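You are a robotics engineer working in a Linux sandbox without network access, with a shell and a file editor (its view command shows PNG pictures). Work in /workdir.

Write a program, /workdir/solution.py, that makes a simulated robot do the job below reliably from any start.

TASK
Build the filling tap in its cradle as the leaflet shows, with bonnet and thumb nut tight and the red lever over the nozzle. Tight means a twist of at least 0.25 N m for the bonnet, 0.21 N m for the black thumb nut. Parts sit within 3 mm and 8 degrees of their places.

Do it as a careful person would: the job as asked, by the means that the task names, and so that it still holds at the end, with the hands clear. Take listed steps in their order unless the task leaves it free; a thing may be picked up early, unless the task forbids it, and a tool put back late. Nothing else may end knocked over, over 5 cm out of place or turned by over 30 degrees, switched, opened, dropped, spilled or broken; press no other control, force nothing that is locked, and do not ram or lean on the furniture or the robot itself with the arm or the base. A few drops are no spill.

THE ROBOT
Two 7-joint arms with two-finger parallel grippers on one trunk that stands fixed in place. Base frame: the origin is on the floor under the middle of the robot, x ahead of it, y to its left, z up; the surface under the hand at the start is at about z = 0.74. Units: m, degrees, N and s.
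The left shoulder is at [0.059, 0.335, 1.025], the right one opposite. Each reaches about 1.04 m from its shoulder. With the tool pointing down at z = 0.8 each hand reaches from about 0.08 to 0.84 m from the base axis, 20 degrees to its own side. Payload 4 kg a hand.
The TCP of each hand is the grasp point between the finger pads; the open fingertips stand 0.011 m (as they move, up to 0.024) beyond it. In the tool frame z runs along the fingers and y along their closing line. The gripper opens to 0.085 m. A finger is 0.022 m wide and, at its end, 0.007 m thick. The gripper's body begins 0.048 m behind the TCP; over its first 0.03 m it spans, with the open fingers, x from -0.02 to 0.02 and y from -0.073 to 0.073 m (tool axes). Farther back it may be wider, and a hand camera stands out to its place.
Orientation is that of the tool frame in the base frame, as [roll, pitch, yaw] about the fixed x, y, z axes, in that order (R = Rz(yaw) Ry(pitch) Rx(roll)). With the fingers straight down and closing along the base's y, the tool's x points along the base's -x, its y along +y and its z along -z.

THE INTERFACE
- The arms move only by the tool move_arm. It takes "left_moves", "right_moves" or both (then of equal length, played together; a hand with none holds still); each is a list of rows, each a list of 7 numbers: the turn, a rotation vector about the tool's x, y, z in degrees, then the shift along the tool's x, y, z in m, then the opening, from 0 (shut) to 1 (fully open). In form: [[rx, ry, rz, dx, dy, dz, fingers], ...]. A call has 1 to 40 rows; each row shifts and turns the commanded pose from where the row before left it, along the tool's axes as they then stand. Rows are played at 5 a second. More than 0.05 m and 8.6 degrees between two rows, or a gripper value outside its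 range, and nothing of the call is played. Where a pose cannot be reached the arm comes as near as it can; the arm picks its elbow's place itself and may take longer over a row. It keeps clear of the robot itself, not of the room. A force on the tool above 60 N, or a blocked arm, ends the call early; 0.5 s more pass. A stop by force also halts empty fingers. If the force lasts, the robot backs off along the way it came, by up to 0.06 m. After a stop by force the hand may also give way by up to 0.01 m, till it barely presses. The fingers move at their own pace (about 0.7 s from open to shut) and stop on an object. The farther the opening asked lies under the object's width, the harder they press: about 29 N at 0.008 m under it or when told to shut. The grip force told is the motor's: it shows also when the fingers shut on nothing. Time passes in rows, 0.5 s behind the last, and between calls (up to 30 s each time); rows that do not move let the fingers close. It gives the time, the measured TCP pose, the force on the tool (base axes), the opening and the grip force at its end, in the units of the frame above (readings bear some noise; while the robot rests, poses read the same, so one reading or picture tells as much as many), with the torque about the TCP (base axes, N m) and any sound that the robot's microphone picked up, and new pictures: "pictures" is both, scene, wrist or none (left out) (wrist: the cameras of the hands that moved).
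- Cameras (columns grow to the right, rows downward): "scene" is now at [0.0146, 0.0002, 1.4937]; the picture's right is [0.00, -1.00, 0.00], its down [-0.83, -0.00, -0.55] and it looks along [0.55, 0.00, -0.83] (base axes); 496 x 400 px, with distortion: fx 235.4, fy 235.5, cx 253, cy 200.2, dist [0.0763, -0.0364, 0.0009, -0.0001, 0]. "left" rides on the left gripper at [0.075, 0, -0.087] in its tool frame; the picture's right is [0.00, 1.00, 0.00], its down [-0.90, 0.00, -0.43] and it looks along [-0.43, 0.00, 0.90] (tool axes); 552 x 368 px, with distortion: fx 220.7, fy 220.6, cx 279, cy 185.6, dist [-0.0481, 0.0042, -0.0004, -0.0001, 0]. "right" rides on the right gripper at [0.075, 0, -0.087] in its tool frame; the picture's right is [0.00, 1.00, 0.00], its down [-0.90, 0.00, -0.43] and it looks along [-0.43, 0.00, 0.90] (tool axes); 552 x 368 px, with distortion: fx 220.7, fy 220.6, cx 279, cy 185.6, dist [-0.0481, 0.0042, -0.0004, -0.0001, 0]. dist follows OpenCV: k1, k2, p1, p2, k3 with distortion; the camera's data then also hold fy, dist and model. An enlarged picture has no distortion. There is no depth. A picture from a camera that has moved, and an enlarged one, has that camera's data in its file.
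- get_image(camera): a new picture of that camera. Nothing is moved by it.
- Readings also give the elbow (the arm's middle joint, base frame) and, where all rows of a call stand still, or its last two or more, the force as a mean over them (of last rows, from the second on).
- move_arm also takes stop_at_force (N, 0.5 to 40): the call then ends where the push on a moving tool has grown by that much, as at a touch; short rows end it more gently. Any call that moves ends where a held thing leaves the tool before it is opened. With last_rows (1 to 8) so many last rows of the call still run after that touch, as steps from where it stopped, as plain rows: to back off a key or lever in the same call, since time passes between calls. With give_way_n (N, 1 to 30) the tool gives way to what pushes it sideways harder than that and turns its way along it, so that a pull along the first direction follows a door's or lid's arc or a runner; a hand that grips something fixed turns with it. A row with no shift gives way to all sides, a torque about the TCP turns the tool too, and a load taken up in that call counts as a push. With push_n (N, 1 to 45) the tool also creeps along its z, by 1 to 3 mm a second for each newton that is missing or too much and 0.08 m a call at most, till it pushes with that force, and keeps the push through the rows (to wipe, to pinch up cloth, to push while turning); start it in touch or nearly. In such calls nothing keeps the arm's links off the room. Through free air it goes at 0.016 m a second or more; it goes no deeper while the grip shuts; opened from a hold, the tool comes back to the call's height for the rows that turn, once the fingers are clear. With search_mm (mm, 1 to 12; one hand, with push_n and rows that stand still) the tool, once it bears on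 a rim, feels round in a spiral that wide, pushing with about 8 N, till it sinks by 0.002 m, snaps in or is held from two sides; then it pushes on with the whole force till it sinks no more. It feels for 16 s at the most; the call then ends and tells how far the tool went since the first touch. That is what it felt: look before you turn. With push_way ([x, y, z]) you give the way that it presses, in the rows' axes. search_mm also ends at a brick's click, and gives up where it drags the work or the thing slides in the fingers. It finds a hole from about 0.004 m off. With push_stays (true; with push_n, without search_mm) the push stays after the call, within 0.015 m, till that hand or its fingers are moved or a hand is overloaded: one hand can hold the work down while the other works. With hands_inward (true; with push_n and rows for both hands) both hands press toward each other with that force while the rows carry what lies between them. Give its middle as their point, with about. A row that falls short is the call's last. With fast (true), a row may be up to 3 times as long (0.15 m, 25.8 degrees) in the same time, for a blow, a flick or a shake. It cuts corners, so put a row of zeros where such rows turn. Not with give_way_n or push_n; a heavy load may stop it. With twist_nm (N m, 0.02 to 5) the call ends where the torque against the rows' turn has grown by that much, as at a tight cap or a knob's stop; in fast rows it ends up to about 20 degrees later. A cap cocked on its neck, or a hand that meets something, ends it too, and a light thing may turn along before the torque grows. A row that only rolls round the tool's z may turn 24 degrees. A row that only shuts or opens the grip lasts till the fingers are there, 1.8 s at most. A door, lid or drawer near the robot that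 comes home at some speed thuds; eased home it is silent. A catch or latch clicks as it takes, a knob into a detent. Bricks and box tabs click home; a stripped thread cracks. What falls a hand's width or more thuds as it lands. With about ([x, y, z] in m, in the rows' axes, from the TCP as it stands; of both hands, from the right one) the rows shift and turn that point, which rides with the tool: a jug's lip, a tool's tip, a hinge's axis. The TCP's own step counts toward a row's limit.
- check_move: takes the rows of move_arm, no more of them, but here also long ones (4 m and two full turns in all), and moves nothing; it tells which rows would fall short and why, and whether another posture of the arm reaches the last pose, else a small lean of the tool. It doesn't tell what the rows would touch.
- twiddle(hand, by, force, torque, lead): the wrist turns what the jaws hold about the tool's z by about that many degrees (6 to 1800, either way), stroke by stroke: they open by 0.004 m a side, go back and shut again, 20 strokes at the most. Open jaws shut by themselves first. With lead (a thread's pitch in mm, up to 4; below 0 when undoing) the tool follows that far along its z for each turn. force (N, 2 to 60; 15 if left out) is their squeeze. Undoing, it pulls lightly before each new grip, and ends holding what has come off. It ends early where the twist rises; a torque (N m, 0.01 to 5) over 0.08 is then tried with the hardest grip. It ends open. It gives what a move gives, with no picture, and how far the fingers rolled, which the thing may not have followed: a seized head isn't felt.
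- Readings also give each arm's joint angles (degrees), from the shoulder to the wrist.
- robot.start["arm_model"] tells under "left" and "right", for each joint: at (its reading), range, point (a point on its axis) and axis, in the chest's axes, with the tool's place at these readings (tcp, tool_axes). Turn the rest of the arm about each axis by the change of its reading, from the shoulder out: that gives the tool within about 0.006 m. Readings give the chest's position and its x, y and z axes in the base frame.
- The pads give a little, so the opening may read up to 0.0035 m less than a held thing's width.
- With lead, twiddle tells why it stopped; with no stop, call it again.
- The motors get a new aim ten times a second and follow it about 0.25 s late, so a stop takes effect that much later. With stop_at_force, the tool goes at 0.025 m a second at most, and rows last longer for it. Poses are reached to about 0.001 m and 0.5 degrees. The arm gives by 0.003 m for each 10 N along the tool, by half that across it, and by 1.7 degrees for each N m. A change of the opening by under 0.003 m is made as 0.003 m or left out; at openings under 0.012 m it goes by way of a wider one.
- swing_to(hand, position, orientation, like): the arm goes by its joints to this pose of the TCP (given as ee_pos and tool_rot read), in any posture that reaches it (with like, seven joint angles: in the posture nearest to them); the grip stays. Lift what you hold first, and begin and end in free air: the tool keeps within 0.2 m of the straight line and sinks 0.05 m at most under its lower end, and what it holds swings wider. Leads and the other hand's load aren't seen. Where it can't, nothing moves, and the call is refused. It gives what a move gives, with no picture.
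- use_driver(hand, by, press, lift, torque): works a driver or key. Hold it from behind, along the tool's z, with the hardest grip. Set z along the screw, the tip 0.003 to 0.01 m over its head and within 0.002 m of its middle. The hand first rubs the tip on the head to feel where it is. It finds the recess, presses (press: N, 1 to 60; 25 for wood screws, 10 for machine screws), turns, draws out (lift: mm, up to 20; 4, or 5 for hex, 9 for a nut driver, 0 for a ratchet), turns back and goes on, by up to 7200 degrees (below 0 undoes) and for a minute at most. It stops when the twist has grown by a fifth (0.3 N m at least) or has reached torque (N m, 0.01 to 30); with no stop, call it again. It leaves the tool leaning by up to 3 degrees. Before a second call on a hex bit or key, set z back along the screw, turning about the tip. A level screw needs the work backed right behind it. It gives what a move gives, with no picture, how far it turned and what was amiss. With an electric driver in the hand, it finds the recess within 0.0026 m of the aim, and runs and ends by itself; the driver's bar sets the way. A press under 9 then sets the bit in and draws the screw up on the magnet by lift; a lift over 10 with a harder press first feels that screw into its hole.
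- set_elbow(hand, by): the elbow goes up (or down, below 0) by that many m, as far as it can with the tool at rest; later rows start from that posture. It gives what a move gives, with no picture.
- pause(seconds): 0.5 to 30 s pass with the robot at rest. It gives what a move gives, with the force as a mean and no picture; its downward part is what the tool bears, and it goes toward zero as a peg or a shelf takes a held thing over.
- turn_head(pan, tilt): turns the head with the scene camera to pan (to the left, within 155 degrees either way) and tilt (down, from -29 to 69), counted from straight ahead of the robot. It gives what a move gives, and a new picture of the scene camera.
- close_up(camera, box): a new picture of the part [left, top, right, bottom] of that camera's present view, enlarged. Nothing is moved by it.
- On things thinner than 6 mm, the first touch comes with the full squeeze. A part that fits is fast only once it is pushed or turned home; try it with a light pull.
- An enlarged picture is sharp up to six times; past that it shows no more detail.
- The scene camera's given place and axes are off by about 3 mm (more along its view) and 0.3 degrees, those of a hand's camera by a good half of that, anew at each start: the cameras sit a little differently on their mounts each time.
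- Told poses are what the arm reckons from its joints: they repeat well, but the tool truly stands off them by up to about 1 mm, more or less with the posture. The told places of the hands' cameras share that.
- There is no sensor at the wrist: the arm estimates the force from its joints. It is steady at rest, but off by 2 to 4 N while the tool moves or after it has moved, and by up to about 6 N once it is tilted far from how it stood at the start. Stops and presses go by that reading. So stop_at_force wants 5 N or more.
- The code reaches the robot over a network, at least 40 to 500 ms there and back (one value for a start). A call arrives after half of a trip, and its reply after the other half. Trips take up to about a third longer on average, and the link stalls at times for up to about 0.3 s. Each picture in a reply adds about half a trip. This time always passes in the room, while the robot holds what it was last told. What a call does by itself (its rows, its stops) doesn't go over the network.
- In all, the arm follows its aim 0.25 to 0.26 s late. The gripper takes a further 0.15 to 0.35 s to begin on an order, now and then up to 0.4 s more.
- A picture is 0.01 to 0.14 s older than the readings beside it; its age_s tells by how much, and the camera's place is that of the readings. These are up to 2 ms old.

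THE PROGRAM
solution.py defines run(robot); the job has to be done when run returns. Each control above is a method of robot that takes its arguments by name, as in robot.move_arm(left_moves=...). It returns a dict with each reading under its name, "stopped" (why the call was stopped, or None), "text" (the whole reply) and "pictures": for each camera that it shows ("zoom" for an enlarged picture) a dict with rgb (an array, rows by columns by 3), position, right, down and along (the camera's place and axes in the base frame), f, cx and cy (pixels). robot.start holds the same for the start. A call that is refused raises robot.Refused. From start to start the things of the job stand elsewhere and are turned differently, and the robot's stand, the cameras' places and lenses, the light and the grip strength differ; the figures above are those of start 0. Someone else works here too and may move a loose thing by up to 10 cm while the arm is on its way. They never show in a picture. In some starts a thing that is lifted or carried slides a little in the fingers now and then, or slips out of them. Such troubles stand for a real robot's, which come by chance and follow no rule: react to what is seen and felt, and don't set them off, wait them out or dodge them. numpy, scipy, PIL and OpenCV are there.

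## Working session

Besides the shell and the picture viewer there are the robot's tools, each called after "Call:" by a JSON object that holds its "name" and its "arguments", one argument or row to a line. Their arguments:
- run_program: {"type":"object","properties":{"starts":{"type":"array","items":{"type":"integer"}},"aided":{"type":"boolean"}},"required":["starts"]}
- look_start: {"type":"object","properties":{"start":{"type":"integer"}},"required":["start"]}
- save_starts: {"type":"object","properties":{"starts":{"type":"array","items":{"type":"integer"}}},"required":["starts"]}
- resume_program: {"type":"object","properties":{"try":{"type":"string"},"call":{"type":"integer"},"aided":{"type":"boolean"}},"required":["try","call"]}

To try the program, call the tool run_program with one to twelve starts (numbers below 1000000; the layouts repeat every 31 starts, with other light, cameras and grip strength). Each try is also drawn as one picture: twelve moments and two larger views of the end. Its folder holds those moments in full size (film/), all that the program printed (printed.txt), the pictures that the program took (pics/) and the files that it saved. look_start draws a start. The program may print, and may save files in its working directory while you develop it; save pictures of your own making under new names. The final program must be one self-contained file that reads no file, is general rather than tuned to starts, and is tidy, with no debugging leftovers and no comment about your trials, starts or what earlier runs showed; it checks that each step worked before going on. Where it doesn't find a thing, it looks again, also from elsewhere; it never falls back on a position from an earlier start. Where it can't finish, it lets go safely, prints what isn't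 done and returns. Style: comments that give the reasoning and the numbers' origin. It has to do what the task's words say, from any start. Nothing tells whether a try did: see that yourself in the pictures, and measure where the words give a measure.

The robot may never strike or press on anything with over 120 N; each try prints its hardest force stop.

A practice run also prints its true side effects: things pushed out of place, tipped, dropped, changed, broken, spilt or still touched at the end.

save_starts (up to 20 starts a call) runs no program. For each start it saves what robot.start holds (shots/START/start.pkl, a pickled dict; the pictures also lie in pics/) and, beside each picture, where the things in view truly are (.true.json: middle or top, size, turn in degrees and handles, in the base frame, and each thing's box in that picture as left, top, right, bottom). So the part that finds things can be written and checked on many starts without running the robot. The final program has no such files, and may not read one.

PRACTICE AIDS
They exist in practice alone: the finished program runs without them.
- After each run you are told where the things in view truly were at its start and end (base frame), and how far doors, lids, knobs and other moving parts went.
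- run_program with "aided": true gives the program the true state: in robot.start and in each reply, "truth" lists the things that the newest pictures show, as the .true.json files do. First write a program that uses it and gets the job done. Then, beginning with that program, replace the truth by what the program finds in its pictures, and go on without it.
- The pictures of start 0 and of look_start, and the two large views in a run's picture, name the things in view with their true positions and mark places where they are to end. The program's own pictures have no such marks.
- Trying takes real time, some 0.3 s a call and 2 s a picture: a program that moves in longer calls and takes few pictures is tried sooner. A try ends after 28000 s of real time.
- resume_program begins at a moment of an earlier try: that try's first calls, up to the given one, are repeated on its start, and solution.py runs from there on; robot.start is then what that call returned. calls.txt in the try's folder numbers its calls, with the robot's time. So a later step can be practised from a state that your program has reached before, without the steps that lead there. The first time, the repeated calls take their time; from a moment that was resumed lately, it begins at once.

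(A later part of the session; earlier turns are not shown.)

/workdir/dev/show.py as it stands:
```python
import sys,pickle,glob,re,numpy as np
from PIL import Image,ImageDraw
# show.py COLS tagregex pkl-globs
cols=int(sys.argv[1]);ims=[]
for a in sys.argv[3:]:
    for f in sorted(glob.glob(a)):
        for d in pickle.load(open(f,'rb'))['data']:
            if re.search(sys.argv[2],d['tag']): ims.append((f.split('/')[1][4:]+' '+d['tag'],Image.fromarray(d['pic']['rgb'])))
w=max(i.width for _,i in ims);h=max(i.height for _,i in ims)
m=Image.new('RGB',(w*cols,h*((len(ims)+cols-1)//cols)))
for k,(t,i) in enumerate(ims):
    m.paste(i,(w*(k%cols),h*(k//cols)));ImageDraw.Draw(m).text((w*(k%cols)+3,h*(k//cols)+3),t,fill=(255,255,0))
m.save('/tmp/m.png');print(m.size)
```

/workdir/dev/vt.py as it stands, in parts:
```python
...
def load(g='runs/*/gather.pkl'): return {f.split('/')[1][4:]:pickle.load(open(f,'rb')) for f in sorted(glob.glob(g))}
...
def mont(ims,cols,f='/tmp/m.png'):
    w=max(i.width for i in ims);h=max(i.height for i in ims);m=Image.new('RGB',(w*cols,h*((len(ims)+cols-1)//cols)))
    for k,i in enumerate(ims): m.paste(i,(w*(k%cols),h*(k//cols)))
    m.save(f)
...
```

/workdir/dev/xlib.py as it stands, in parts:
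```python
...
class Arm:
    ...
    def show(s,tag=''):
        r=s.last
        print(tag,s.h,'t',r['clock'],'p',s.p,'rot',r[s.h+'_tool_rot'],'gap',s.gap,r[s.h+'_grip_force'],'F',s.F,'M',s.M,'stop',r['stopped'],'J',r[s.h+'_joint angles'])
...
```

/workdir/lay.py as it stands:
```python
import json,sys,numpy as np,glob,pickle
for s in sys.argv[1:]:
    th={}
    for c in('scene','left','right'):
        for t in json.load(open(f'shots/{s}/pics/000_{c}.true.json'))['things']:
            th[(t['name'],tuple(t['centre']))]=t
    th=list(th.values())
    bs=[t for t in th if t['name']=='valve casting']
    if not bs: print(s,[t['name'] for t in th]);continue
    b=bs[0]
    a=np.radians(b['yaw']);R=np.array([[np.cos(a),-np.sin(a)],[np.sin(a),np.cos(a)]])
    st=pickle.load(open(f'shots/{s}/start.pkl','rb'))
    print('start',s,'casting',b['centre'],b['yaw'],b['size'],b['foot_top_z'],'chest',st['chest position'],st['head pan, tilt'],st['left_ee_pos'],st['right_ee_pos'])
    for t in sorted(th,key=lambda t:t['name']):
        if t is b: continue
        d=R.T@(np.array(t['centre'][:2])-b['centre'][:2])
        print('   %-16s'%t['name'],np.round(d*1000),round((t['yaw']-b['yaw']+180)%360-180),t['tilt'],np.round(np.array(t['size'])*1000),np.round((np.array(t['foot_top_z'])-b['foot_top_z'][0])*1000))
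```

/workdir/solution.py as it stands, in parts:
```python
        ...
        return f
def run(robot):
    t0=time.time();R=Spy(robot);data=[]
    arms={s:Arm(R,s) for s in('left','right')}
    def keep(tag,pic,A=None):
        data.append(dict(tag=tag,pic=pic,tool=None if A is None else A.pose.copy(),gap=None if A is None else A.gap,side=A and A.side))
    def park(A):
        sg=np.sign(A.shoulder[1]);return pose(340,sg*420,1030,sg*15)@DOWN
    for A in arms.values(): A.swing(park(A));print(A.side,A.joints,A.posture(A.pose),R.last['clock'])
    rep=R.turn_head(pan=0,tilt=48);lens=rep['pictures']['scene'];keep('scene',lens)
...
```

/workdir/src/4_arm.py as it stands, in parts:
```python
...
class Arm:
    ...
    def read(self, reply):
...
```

View /tmp/m_casting.png

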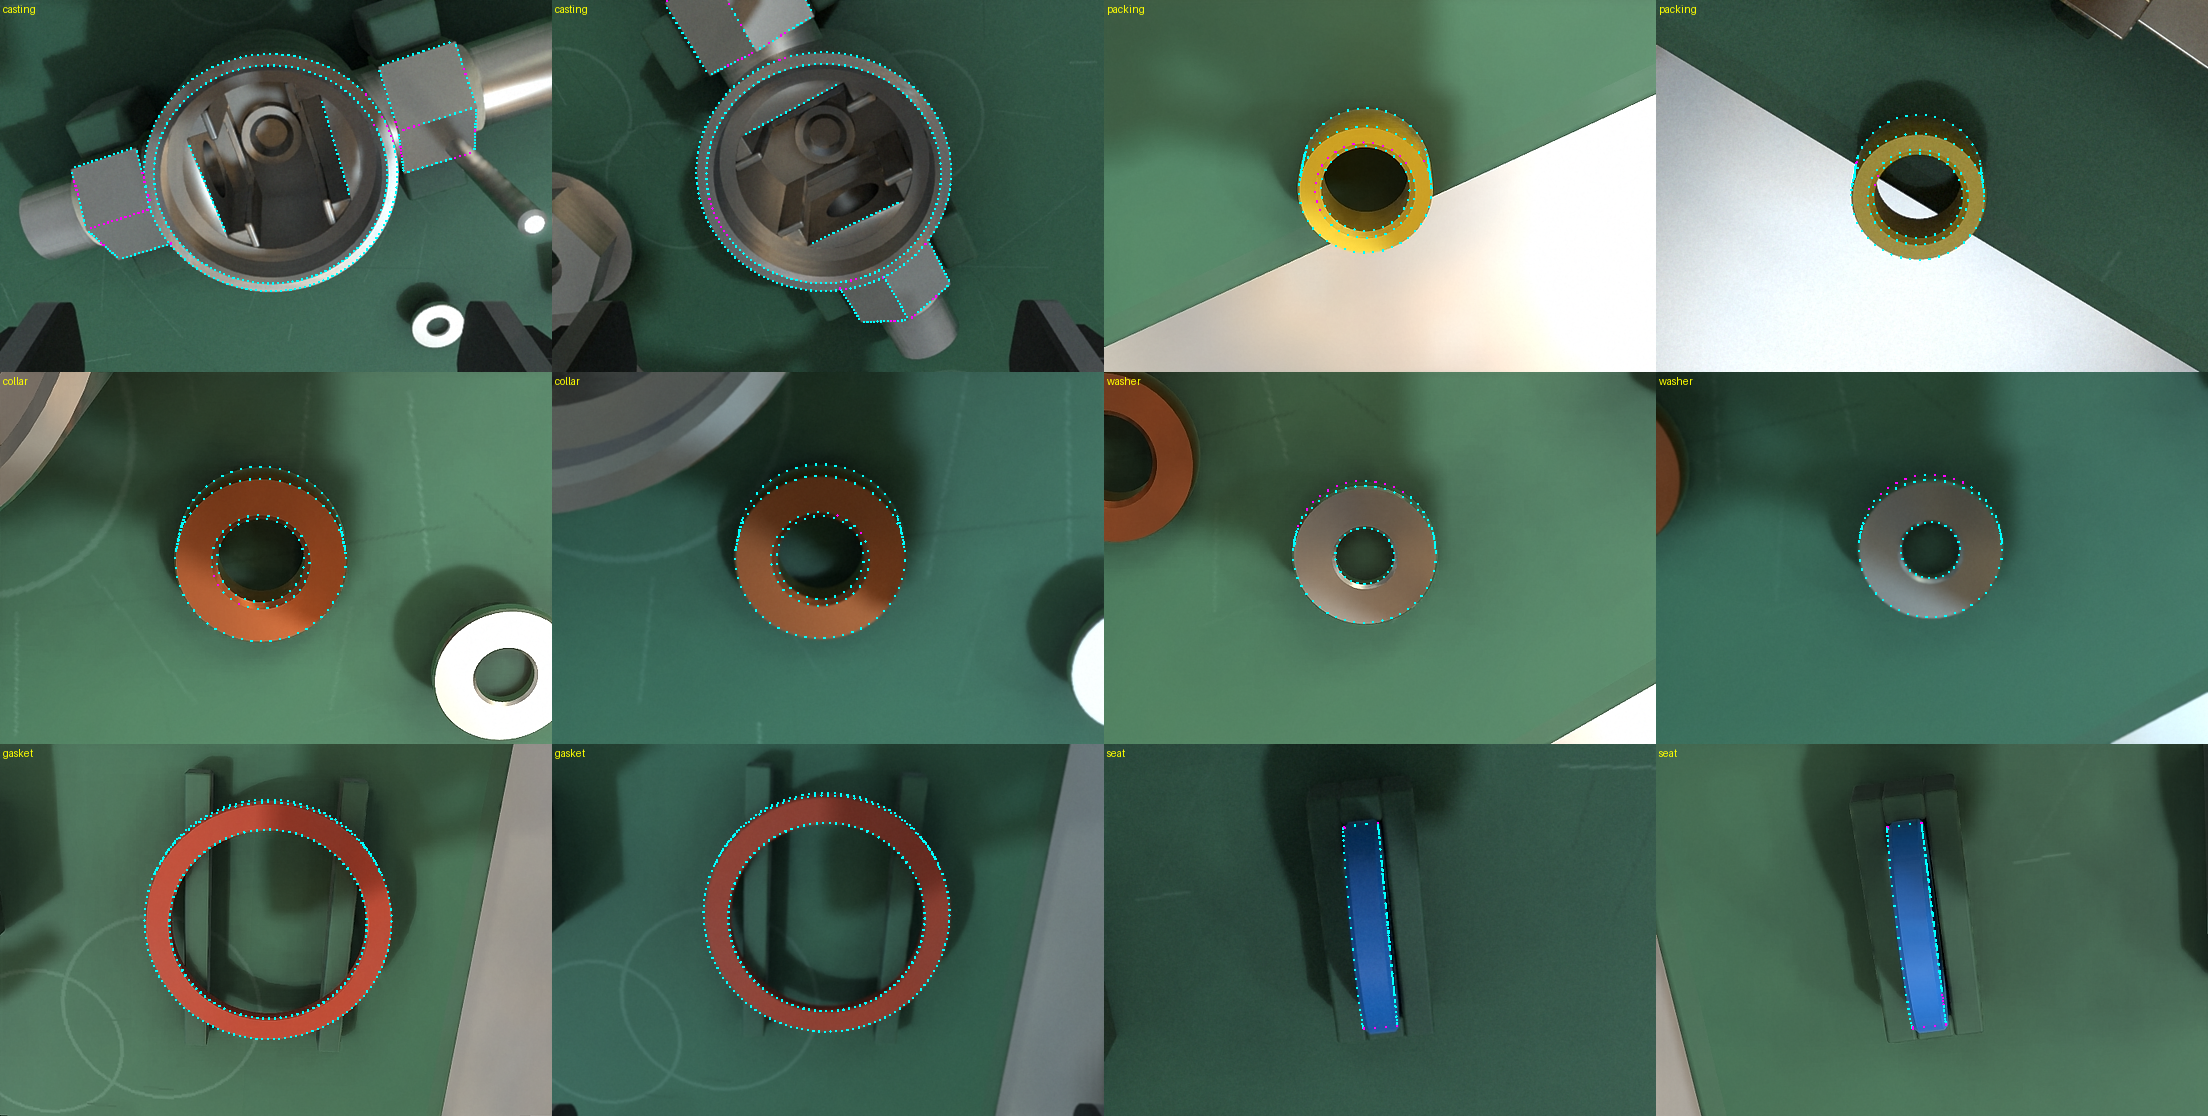

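View /tmp/m_bonnet.png

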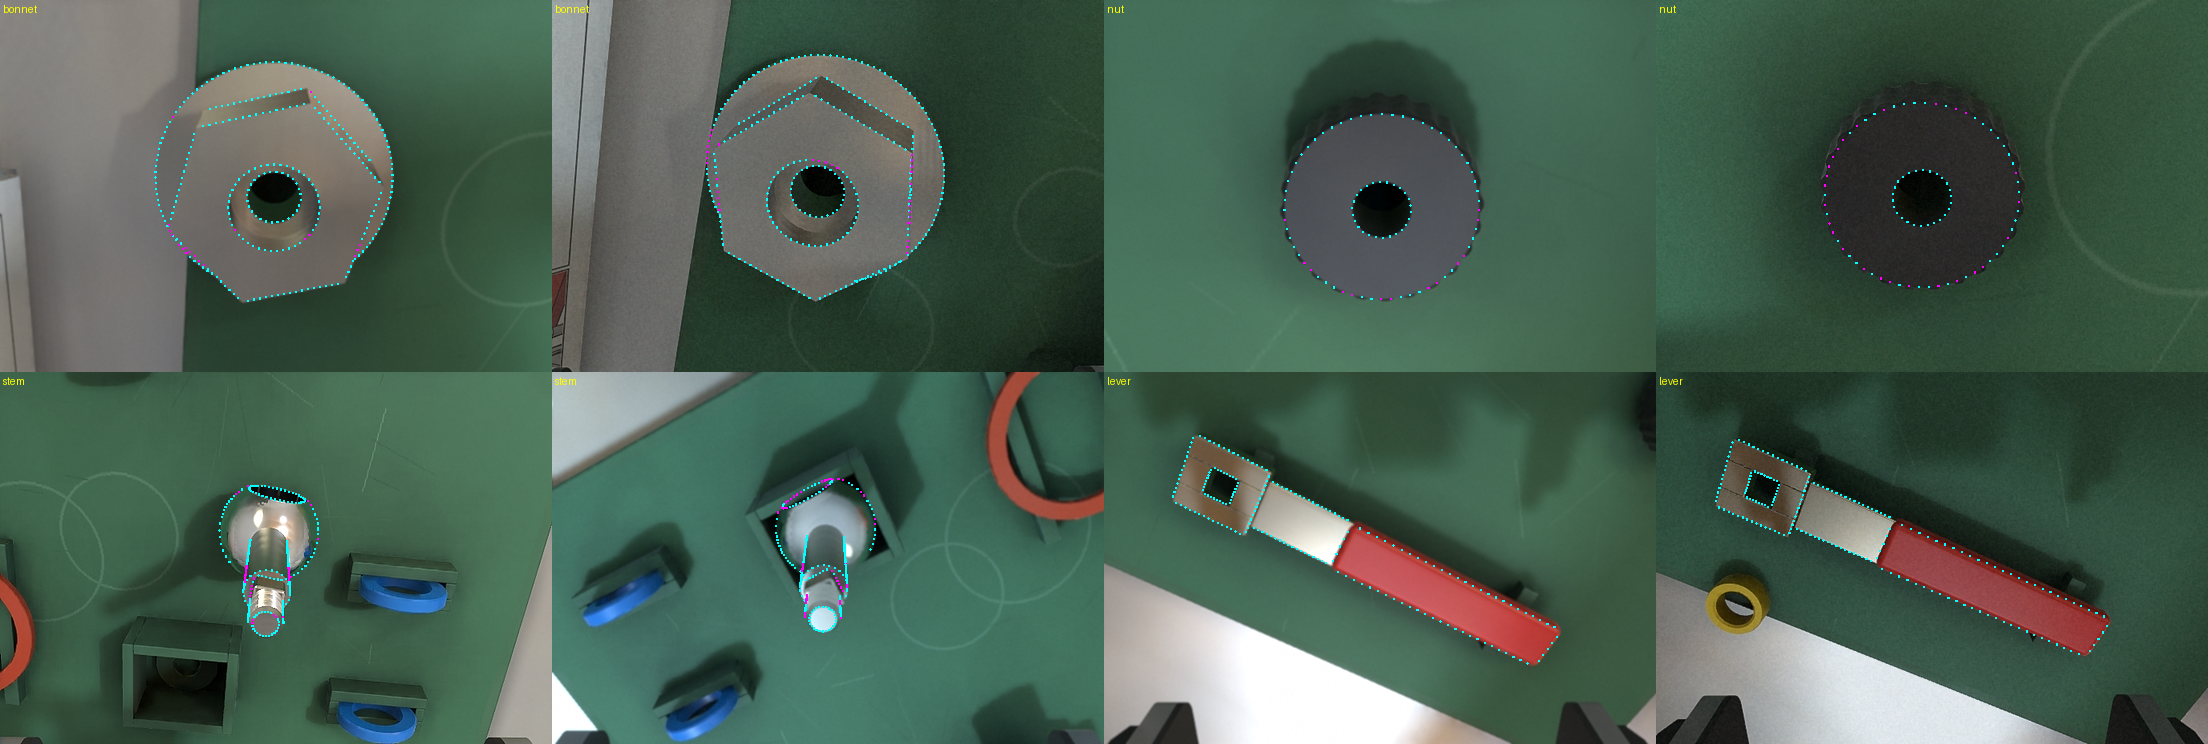

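```bash
cd /workdir
sed -i 's/^def run(robot):/import builtins\nLOG=open("log.txt","w")\ndef print(*a): builtins.print(*a,file=LOG,flush=True)\ndef run(robot):/' solution.py; grep -n "LOG" solution.py
```

```text
324:LOG=open("log.txt","w")
325:def print(*a): builtins.print(*a,file=LOG,flush=True)
```

Call:
{"name": "run_program", "arguments": {
  "starts": [31,33,34,36,38,40,41,42],
  "aided": true
}}

```text
start 31: the program ran to its end; ended at 107 s after 53 calls; force stops 0; side effects: none; picture: runs/023_start31/film.png
truly, at the start (base frame, m): seat ring middle [0.567, 0.175, 0.766], turned -90.0 degrees; seat ring middle [0.567, 0.12, 0.766], turned -90.0 degrees; ball stem middle [0.524, -0.024, 0.8], turned -154.0 degrees; bonnet gasket middle [0.736, 0.155, 0.76], turned -90.0 degrees; stem packing middle [0.513, 0.053, 0.755], turned 12.0 degrees; gland collar middle [0.623, 0.099, 0.753], turned -84.0 degrees; lever washer middle [0.561, -0.075, 0.759], turned -90.0 degrees; red lever middle [0.561, -0.193, 0.762], turned -90.0 degrees; bonnet middle [0.679, -0.244, 0.762], turned -115.0 degrees; black thumb nut middle [0.736, -0.079, 0.756], turned 124.0 degrees; valve casting middle [0.661, -0.051, 0.796], turned -90.0 degrees; green work board middle [0.651, -0.05, 0.761], turned -90.0 degrees
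truly, at the end (base frame, m): seat ring middle [0.567, 0.175, 0.766], turned -90.0 degrees; seat ring middle [0.567, 0.12, 0.766], turned -90.0 degrees; ball stem middle [0.524, -0.024, 0.8], turned -154.0 degrees; bonnet gasket middle [0.736, 0.155, 0.76], turned -90.0 degrees; stem packing middle [0.513, 0.053, 0.755], turned 12.0 degrees; gland collar middle [0.623, 0.099, 0.753], turned -84.0 degrees; lever washer middle [0.561, -0.075, 0.759], turned -90.0 degrees; red lever middle [0.561, -0.193, 0.762], turned -90.0 degrees; bonnet middle [0.679, -0.244, 0.762], turned -115.0 degrees; black thumb nut middle [0.736, -0.079, 0.756], turned 124.0 degrees

start 33: the program ran to its end; ended at 113 s after 53 calls; force stops 0; side effects: none; picture: runs/023_start33/film.png
truly, at the start (base frame, m): seat ring middle [0.617, 0.275, 0.766], turned -90.0 degrees; seat ring middle [0.617, 0.22, 0.766], turned -90.0 degrees; ball stem middle [0.664, 0.216, 0.8], turned -4.0 degrees; bonnet gasket middle [0.786, 0.255, 0.76], turned -90.0 degrees; stem packing middle [0.567, 0.072, 0.755], turned -63.0 degrees; gland collar middle [0.564, 0.131, 0.753], turned -131.0 degrees; lever washer middle [0.611, 0.025, 0.759], turned -90.0 degrees; red lever middle [0.611, -0.093, 0.762], turned -90.0 degrees; bonnet middle [0.807, -0.072, 0.762], turned -3.0 degrees; black thumb nut middle [0.693, -0.085, 0.756], turned -78.0 degrees; valve casting middle [0.711, 0.049, 0.796], turned -90.0 degrees; green work board middle [0.701, 0.05, 0.761], turned -90.0 degrees
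truly, at the end (base frame, m): seat ring middle [0.617, 0.275, 0.766], turned -90.0 degrees; seat ring middle [0.617, 0.22, 0.766], turned -90.0 degrees; ball stem middle [0.664, 0.216, 0.8], turned -4.0 degrees; bonnet gasket middle [0.786, 0.255, 0.76], turned -90.0 degrees; stem packing middle [0.567, 0.072, 0.755], turned -63.0 degrees; gland collar middle [0.564, 0.131, 0.753], turned -131.0 degrees; lever washer middle [0.611, 0.025, 0.759], turned -90.0 degrees; red lever middle [0.611, -0.093, 0.762], turned -90.0 degrees; bonnet middle [0.807, -0.072, 0.762], turned -3.0 degrees; black thumb nut middle [0.693, -0.085, 0.756], turned -78.0 degrees; blue water sample middle [0.496, -0.695, 0.754], turned -178.0 degrees

start 34: the program ran to its end; ended at 118 s after 53 calls; force stops 0; side effects: none; picture: runs/023_start34/film.png
truly, at the start (base frame, m): seat ring middle [0.567, 0.275, 0.766], turned -90.0 degrees; seat ring middle [0.567, 0.22, 0.766], turned -90.0 degrees; ball stem middle [0.595, 0.318, 0.8], turned -112.0 degrees; bonnet gasket middle [0.736, 0.255, 0.76], turned -90.0 degrees; stem packing middle [0.558, 0.178, 0.755], turned 41.0 degrees; gland collar middle [0.519, 0.103, 0.753], turned -89.0 degrees; lever washer middle [0.561, 0.025, 0.759], turned -90.0 degrees; red lever middle [0.561, -0.093, 0.762], turned -90.0 degrees; bonnet middle [0.763, -0.028, 0.762], turned -23.0 degrees; valve casting middle [0.661, 0.049, 0.796], turned -90.0 degrees; green work board middle [0.651, 0.05, 0.761], turned -90.0 degrees
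truly, at the end (base frame, m): seat ring middle [0.567, 0.275, 0.766], turned -90.0 degrees; seat ring middle [0.567, 0.22, 0.766], turned -90.0 degrees; ball stem middle [0.595, 0.318, 0.8], turned -112.0 degrees; bonnet gasket middle [0.736, 0.255, 0.76], turned -90.0 degrees; stem packing middle [0.558, 0.178, 0.755], turned 41.0 degrees; gland collar middle [0.519, 0.103, 0.753], turned -89.0 degrees; lever washer middle [0.561, 0.025, 0.759], turned -90.0 degrees; red lever middle [0.561, -0.093, 0.762], turned -90.0 degrees; bonnet middle [0.763, -0.028, 0.762], turned -23.0 degrees; blue water sample middle [0.447, -0.695, 0.754], turned -178.0 degrees

start 36: the program ran to its end; ended at 119 s after 53 calls; force stops 0; side effects: none; picture: runs/023_start36/film.png
truly, at the start (base frame, m): seat ring middle [0.567, 0.175, 0.766], turned -90.0 degrees; seat ring middle [0.567, 0.12, 0.766], turned -90.0 degrees; ball stem middle [0.516, 0.062, 0.8], turned 167.0 degrees; bonnet gasket middle [0.736, 0.155, 0.76], turned -90.0 degrees; stem packing middle [0.61, 0.207, 0.755], turned -54.0 degrees; gland collar middle [0.529, -0.052, 0.753], turned -51.0 degrees; lever washer middle [0.561, -0.075, 0.759], turned -90.0 degrees; red lever middle [0.561, -0.193, 0.762], turned -90.0 degrees; bonnet middle [0.75, -0.093, 0.762], turned -85.0 degrees; black thumb nut middle [0.761, -0.008, 0.756], turned 29.0 degrees; valve casting middle [0.661, -0.051, 0.796], turned -90.0 degrees; green work board middle [0.651, -0.05, 0.761], turned -90.0 degrees
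truly, at the end (base frame, m): seat ring middle [0.567, 0.175, 0.766], turned -90.0 degrees; seat ring middle [0.567, 0.12, 0.766], turned -90.0 degrees; ball stem middle [0.516, 0.062, 0.8], turned 167.0 degrees; bonnet gasket middle [0.736, 0.155, 0.76], turned -90.0 degrees; stem packing middle [0.61, 0.207, 0.755], turned -54.0 degrees; gland collar middle [0.529, -0.052, 0.753], turned -51.0 degrees; lever washer middle [0.561, -0.075, 0.759], turned -90.0 degrees; red lever middle [0.561, -0.193, 0.762], turned -90.0 degrees; bonnet middle [0.75, -0.093, 0.762], turned -85.0 degrees; black thumb nut middle [0.761, -0.008, 0.756], turned 29.0 degrees

start 38: the program ran to its end; ended at 110 s after 53 calls; force stops 0; side effects: none; picture: runs/023_start38/film.png
truly, at the start (base frame, m): seat ring middle [0.617, 0.175, 0.766], turned -90.0 degrees; seat ring middle [0.617, 0.12, 0.766], turned -90.0 degrees; ball stem middle [0.616, -0.003, 0.8], turned -21.0 degrees; bonnet gasket middle [0.786, 0.155, 0.76], turned -90.0 degrees; stem packing middle [0.77, 0.211, 0.755], turned -25.0 degrees; gland collar middle [0.563, -0.028, 0.753], turned 132.0 degrees; lever washer middle [0.611, -0.075, 0.759], turned -90.0 degrees; red lever middle [0.611, -0.193, 0.762], turned -90.0 degrees; bonnet middle [0.733, -0.211, 0.762], turned 15.0 degrees; black thumb nut middle [0.821, -0.137, 0.756], turned -118.0 degrees; valve casting middle [0.711, -0.051, 0.796], turned -90.0 degrees; green work board middle [0.701, -0.05, 0.761], turned -90.0 degrees
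truly, at the end (base frame, m): seat ring middle [0.617, 0.175, 0.766], turned -90.0 degrees; seat ring middle [0.617, 0.12, 0.766], turned -90.0 degrees; ball stem middle [0.616, -0.003, 0.8], turned -21.0 degrees; bonnet gasket middle [0.786, 0.155, 0.76], turned -90.0 degrees; stem packing middle [0.77, 0.211, 0.755], turned -25.0 degrees; gland collar middle [0.563, -0.028, 0.753], turned 132.0 degrees; lever washer middle [0.611, -0.075, 0.759], turned -90.0 degrees; red lever middle [0.611, -0.193, 0.762], turned -90.0 degrees; bonnet middle [0.733, -0.211, 0.762], turned 16.0 degrees; black thumb nut middle [0.821, -0.137, 0.756], turned -117.0 degrees

start 40: the program ran to its end; ended at 118 s after 53 calls; force stops 0; side effects: none; picture: runs/023_start40/film.png
truly, at the start (base frame, m): seat ring middle [0.517, 0.175, 0.766], turned -90.0 degrees; seat ring middle [0.517, 0.12, 0.766], turned -90.0 degrees; ball stem middle [0.572, 0.199, 0.8], turned -54.0 degrees; bonnet gasket middle [0.686, 0.155, 0.76], turned -90.0 degrees; stem packing middle [0.469, 0.08, 0.755], turned -175.0 degrees; gland collar middle [0.477, -0.005, 0.753], turned -164.0 degrees; lever washer middle [0.511, -0.075, 0.759], turned -90.0 degrees; red lever middle [0.511, -0.193, 0.762], turned -90.0 degrees; bonnet middle [0.711, -0.129, 0.762], turned 36.0 degrees; black thumb nut middle [0.608, -0.187, 0.756], turned -78.0 degrees; valve casting middle [0.611, -0.051, 0.796], turned -90.0 degrees; green work board middle [0.601, -0.05, 0.761], turned -90.0 degrees
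truly, at the end (base frame, m): seat ring middle [0.517, 0.175, 0.766], turned -90.0 degrees; seat ring middle [0.517, 0.12, 0.766], turned -90.0 degrees; ball stem middle [0.572, 0.199, 0.8], turned -54.0 degrees; bonnet gasket middle [0.686, 0.155, 0.76], turned -90.0 degrees; stem packing middle [0.469, 0.08, 0.755], turned -175.0 degrees; gland collar middle [0.477, -0.005, 0.753], turned -164.0 degrees; lever washer middle [0.511, -0.075, 0.759], turned -90.0 degrees; red lever middle [0.511, -0.193, 0.762], turned -90.0 degrees; bonnet middle [0.711, -0.129, 0.762], turned 36.0 degrees; black thumb nut middle [0.608, -0.187, 0.756], turned -78.0 degrees

start 41: the program ran to its end; ended at 120 s after 53 calls; force stops 0; side effects: none; picture: runs/023_start41/film.png
truly, at the start (base frame, m): seat ring middle [0.517, 0.175, 0.766], turned -90.0 degrees; seat ring middle [0.517, 0.12, 0.766], turned -90.0 degrees; ball stem middle [0.596, 0.165, 0.8], turned -90.0 degrees; bonnet gasket middle [0.686, 0.155, 0.76], turned -90.0 degrees; stem packing middle [0.53, 0.025, 0.755], turned 6.0 degrees; gland collar middle [0.552, -0.228, 0.753], turned 45.0 degrees; lever washer middle [0.511, -0.075, 0.759], turned -90.0 degrees; red lever middle [0.511, -0.193, 0.762], turned -90.0 degrees; bonnet middle [0.702, -0.153, 0.762], turned 59.0 degrees; black thumb nut middle [0.622, -0.258, 0.756], turned -84.0 degrees; valve casting middle [0.611, -0.051, 0.796], turned -90.0 degrees; green work board middle [0.601, -0.05, 0.761], turned -90.0 degrees
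truly, at the end (base frame, m): seat ring middle [0.517, 0.175, 0.766], turned -90.0 degrees; seat ring middle [0.517, 0.12, 0.766], turned -90.0 degrees; ball stem middle [0.596, 0.165, 0.8], turned -90.0 degrees; bonnet gasket middle [0.686, 0.155, 0.76], turned -90.0 degrees; stem packing middle [0.53, 0.025, 0.755], turned 6.0 degrees; gland collar middle [0.552, -0.228, 0.753], turned 45.0 degrees; lever washer middle [0.511, -0.075, 0.759], turned -90.0 degrees; red lever middle [0.511, -0.193, 0.762], turned -90.0 degrees; bonnet middle [0.702, -0.153, 0.762], turned 59.0 degrees; black thumb nut middle [0.622, -0.258, 0.756], turned -84.0 degrees

start 42: the program ran to its end; ended at 111 s after 53 calls; force stops 0; side effects: none; picture: runs/023_start42/film.png
truly, at the start (base frame, m): seat ring middle [0.567, 0.275, 0.766], turned -90.0 degrees; seat ring middle [0.567, 0.22, 0.766], turned -90.0 degrees; ball stem middle [0.572, 0.078, 0.8], turned 81.0 degrees; bonnet gasket middle [0.736, 0.255, 0.76], turned -90.0 degrees; stem packing middle [0.518, -0.062, 0.755], turned 111.0 degrees; gland collar middle [0.711, 0.316, 0.753], turned -178.0 degrees; lever washer middle [0.561, 0.025, 0.759], turned -90.0 degrees; red lever middle [0.561, -0.093, 0.762], turned -90.0 degrees; bonnet middle [0.749, -0.078, 0.762], turned 82.0 degrees; black thumb nut middle [0.764, 0.149, 0.756], turned -126.0 degrees; valve casting middle [0.661, 0.049, 0.796], turned -90.0 degrees; green work board middle [0.651, 0.05, 0.761], turned -90.0 degrees
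truly, at the end (base frame, m): seat ring middle [0.567, 0.275, 0.766], turned -90.0 degrees; seat ring middle [0.567, 0.22, 0.766], turned -90.0 degrees; ball stem middle [0.614, 0.102, 0.78], turned 96.0 degrees; bonnet gasket middle [0.736, 0.255, 0.76], turned -90.0 degrees; stem packing middle [0.518, -0.062, 0.755], turned 111.0 degrees; gland collar middle [0.711, 0.316, 0.753], turned -178.0 degrees; lever washer middle [0.561, 0.025, 0.759], turned -90.0 degrees; red lever middle [0.561, -0.093, 0.762], turned -90.0 degrees; bonnet middle [0.749, -0.078, 0.762], turned 82.0 degrees; black thumb nut middle [0.764, 0.149, 0.756], turned -126.0 degrees; blue water sample middle [0.446, -0.695, 0.754], turned -178.0 degrees
```

```bash
cd /workdir; python3 lay.py 3 | grep -i nut; python3 - <<'E'
exec(open('dev/vt.py').read())
G=load('runs/023*/gather.pkl')
ims=[Image.fromarray(d['pic']['rgb']) for d in G['start34']['data'] if d['tag'] in('board','scene15')]
ims+=[Image.fromarray(d['pic']['rgb']) for d in G['start42']['data'] if d['tag'] in('ball stem','lever washer','stem packing','gland collar')][:6]
print([d['tag'] for d in G['start42']['data']])
mont(ims,4)
E
```

```text
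   black thumb nut  [-17.  72.] -175 0 [30. 30. 13.] [ 0. 13.]
['scene', 'board', 'scene-170', 'scene15', 'scene200', 'rim', 'rim', 'rim', 'seat ring28', 'seat ring22', 'ball stem', 'ball stem', 'bonnet gasket', 'gland collar', 'lever washer', 'black thumb nut', 'rim', 'rim', 'rim', 'stem packing', 'red lever', 'bonnet']
```

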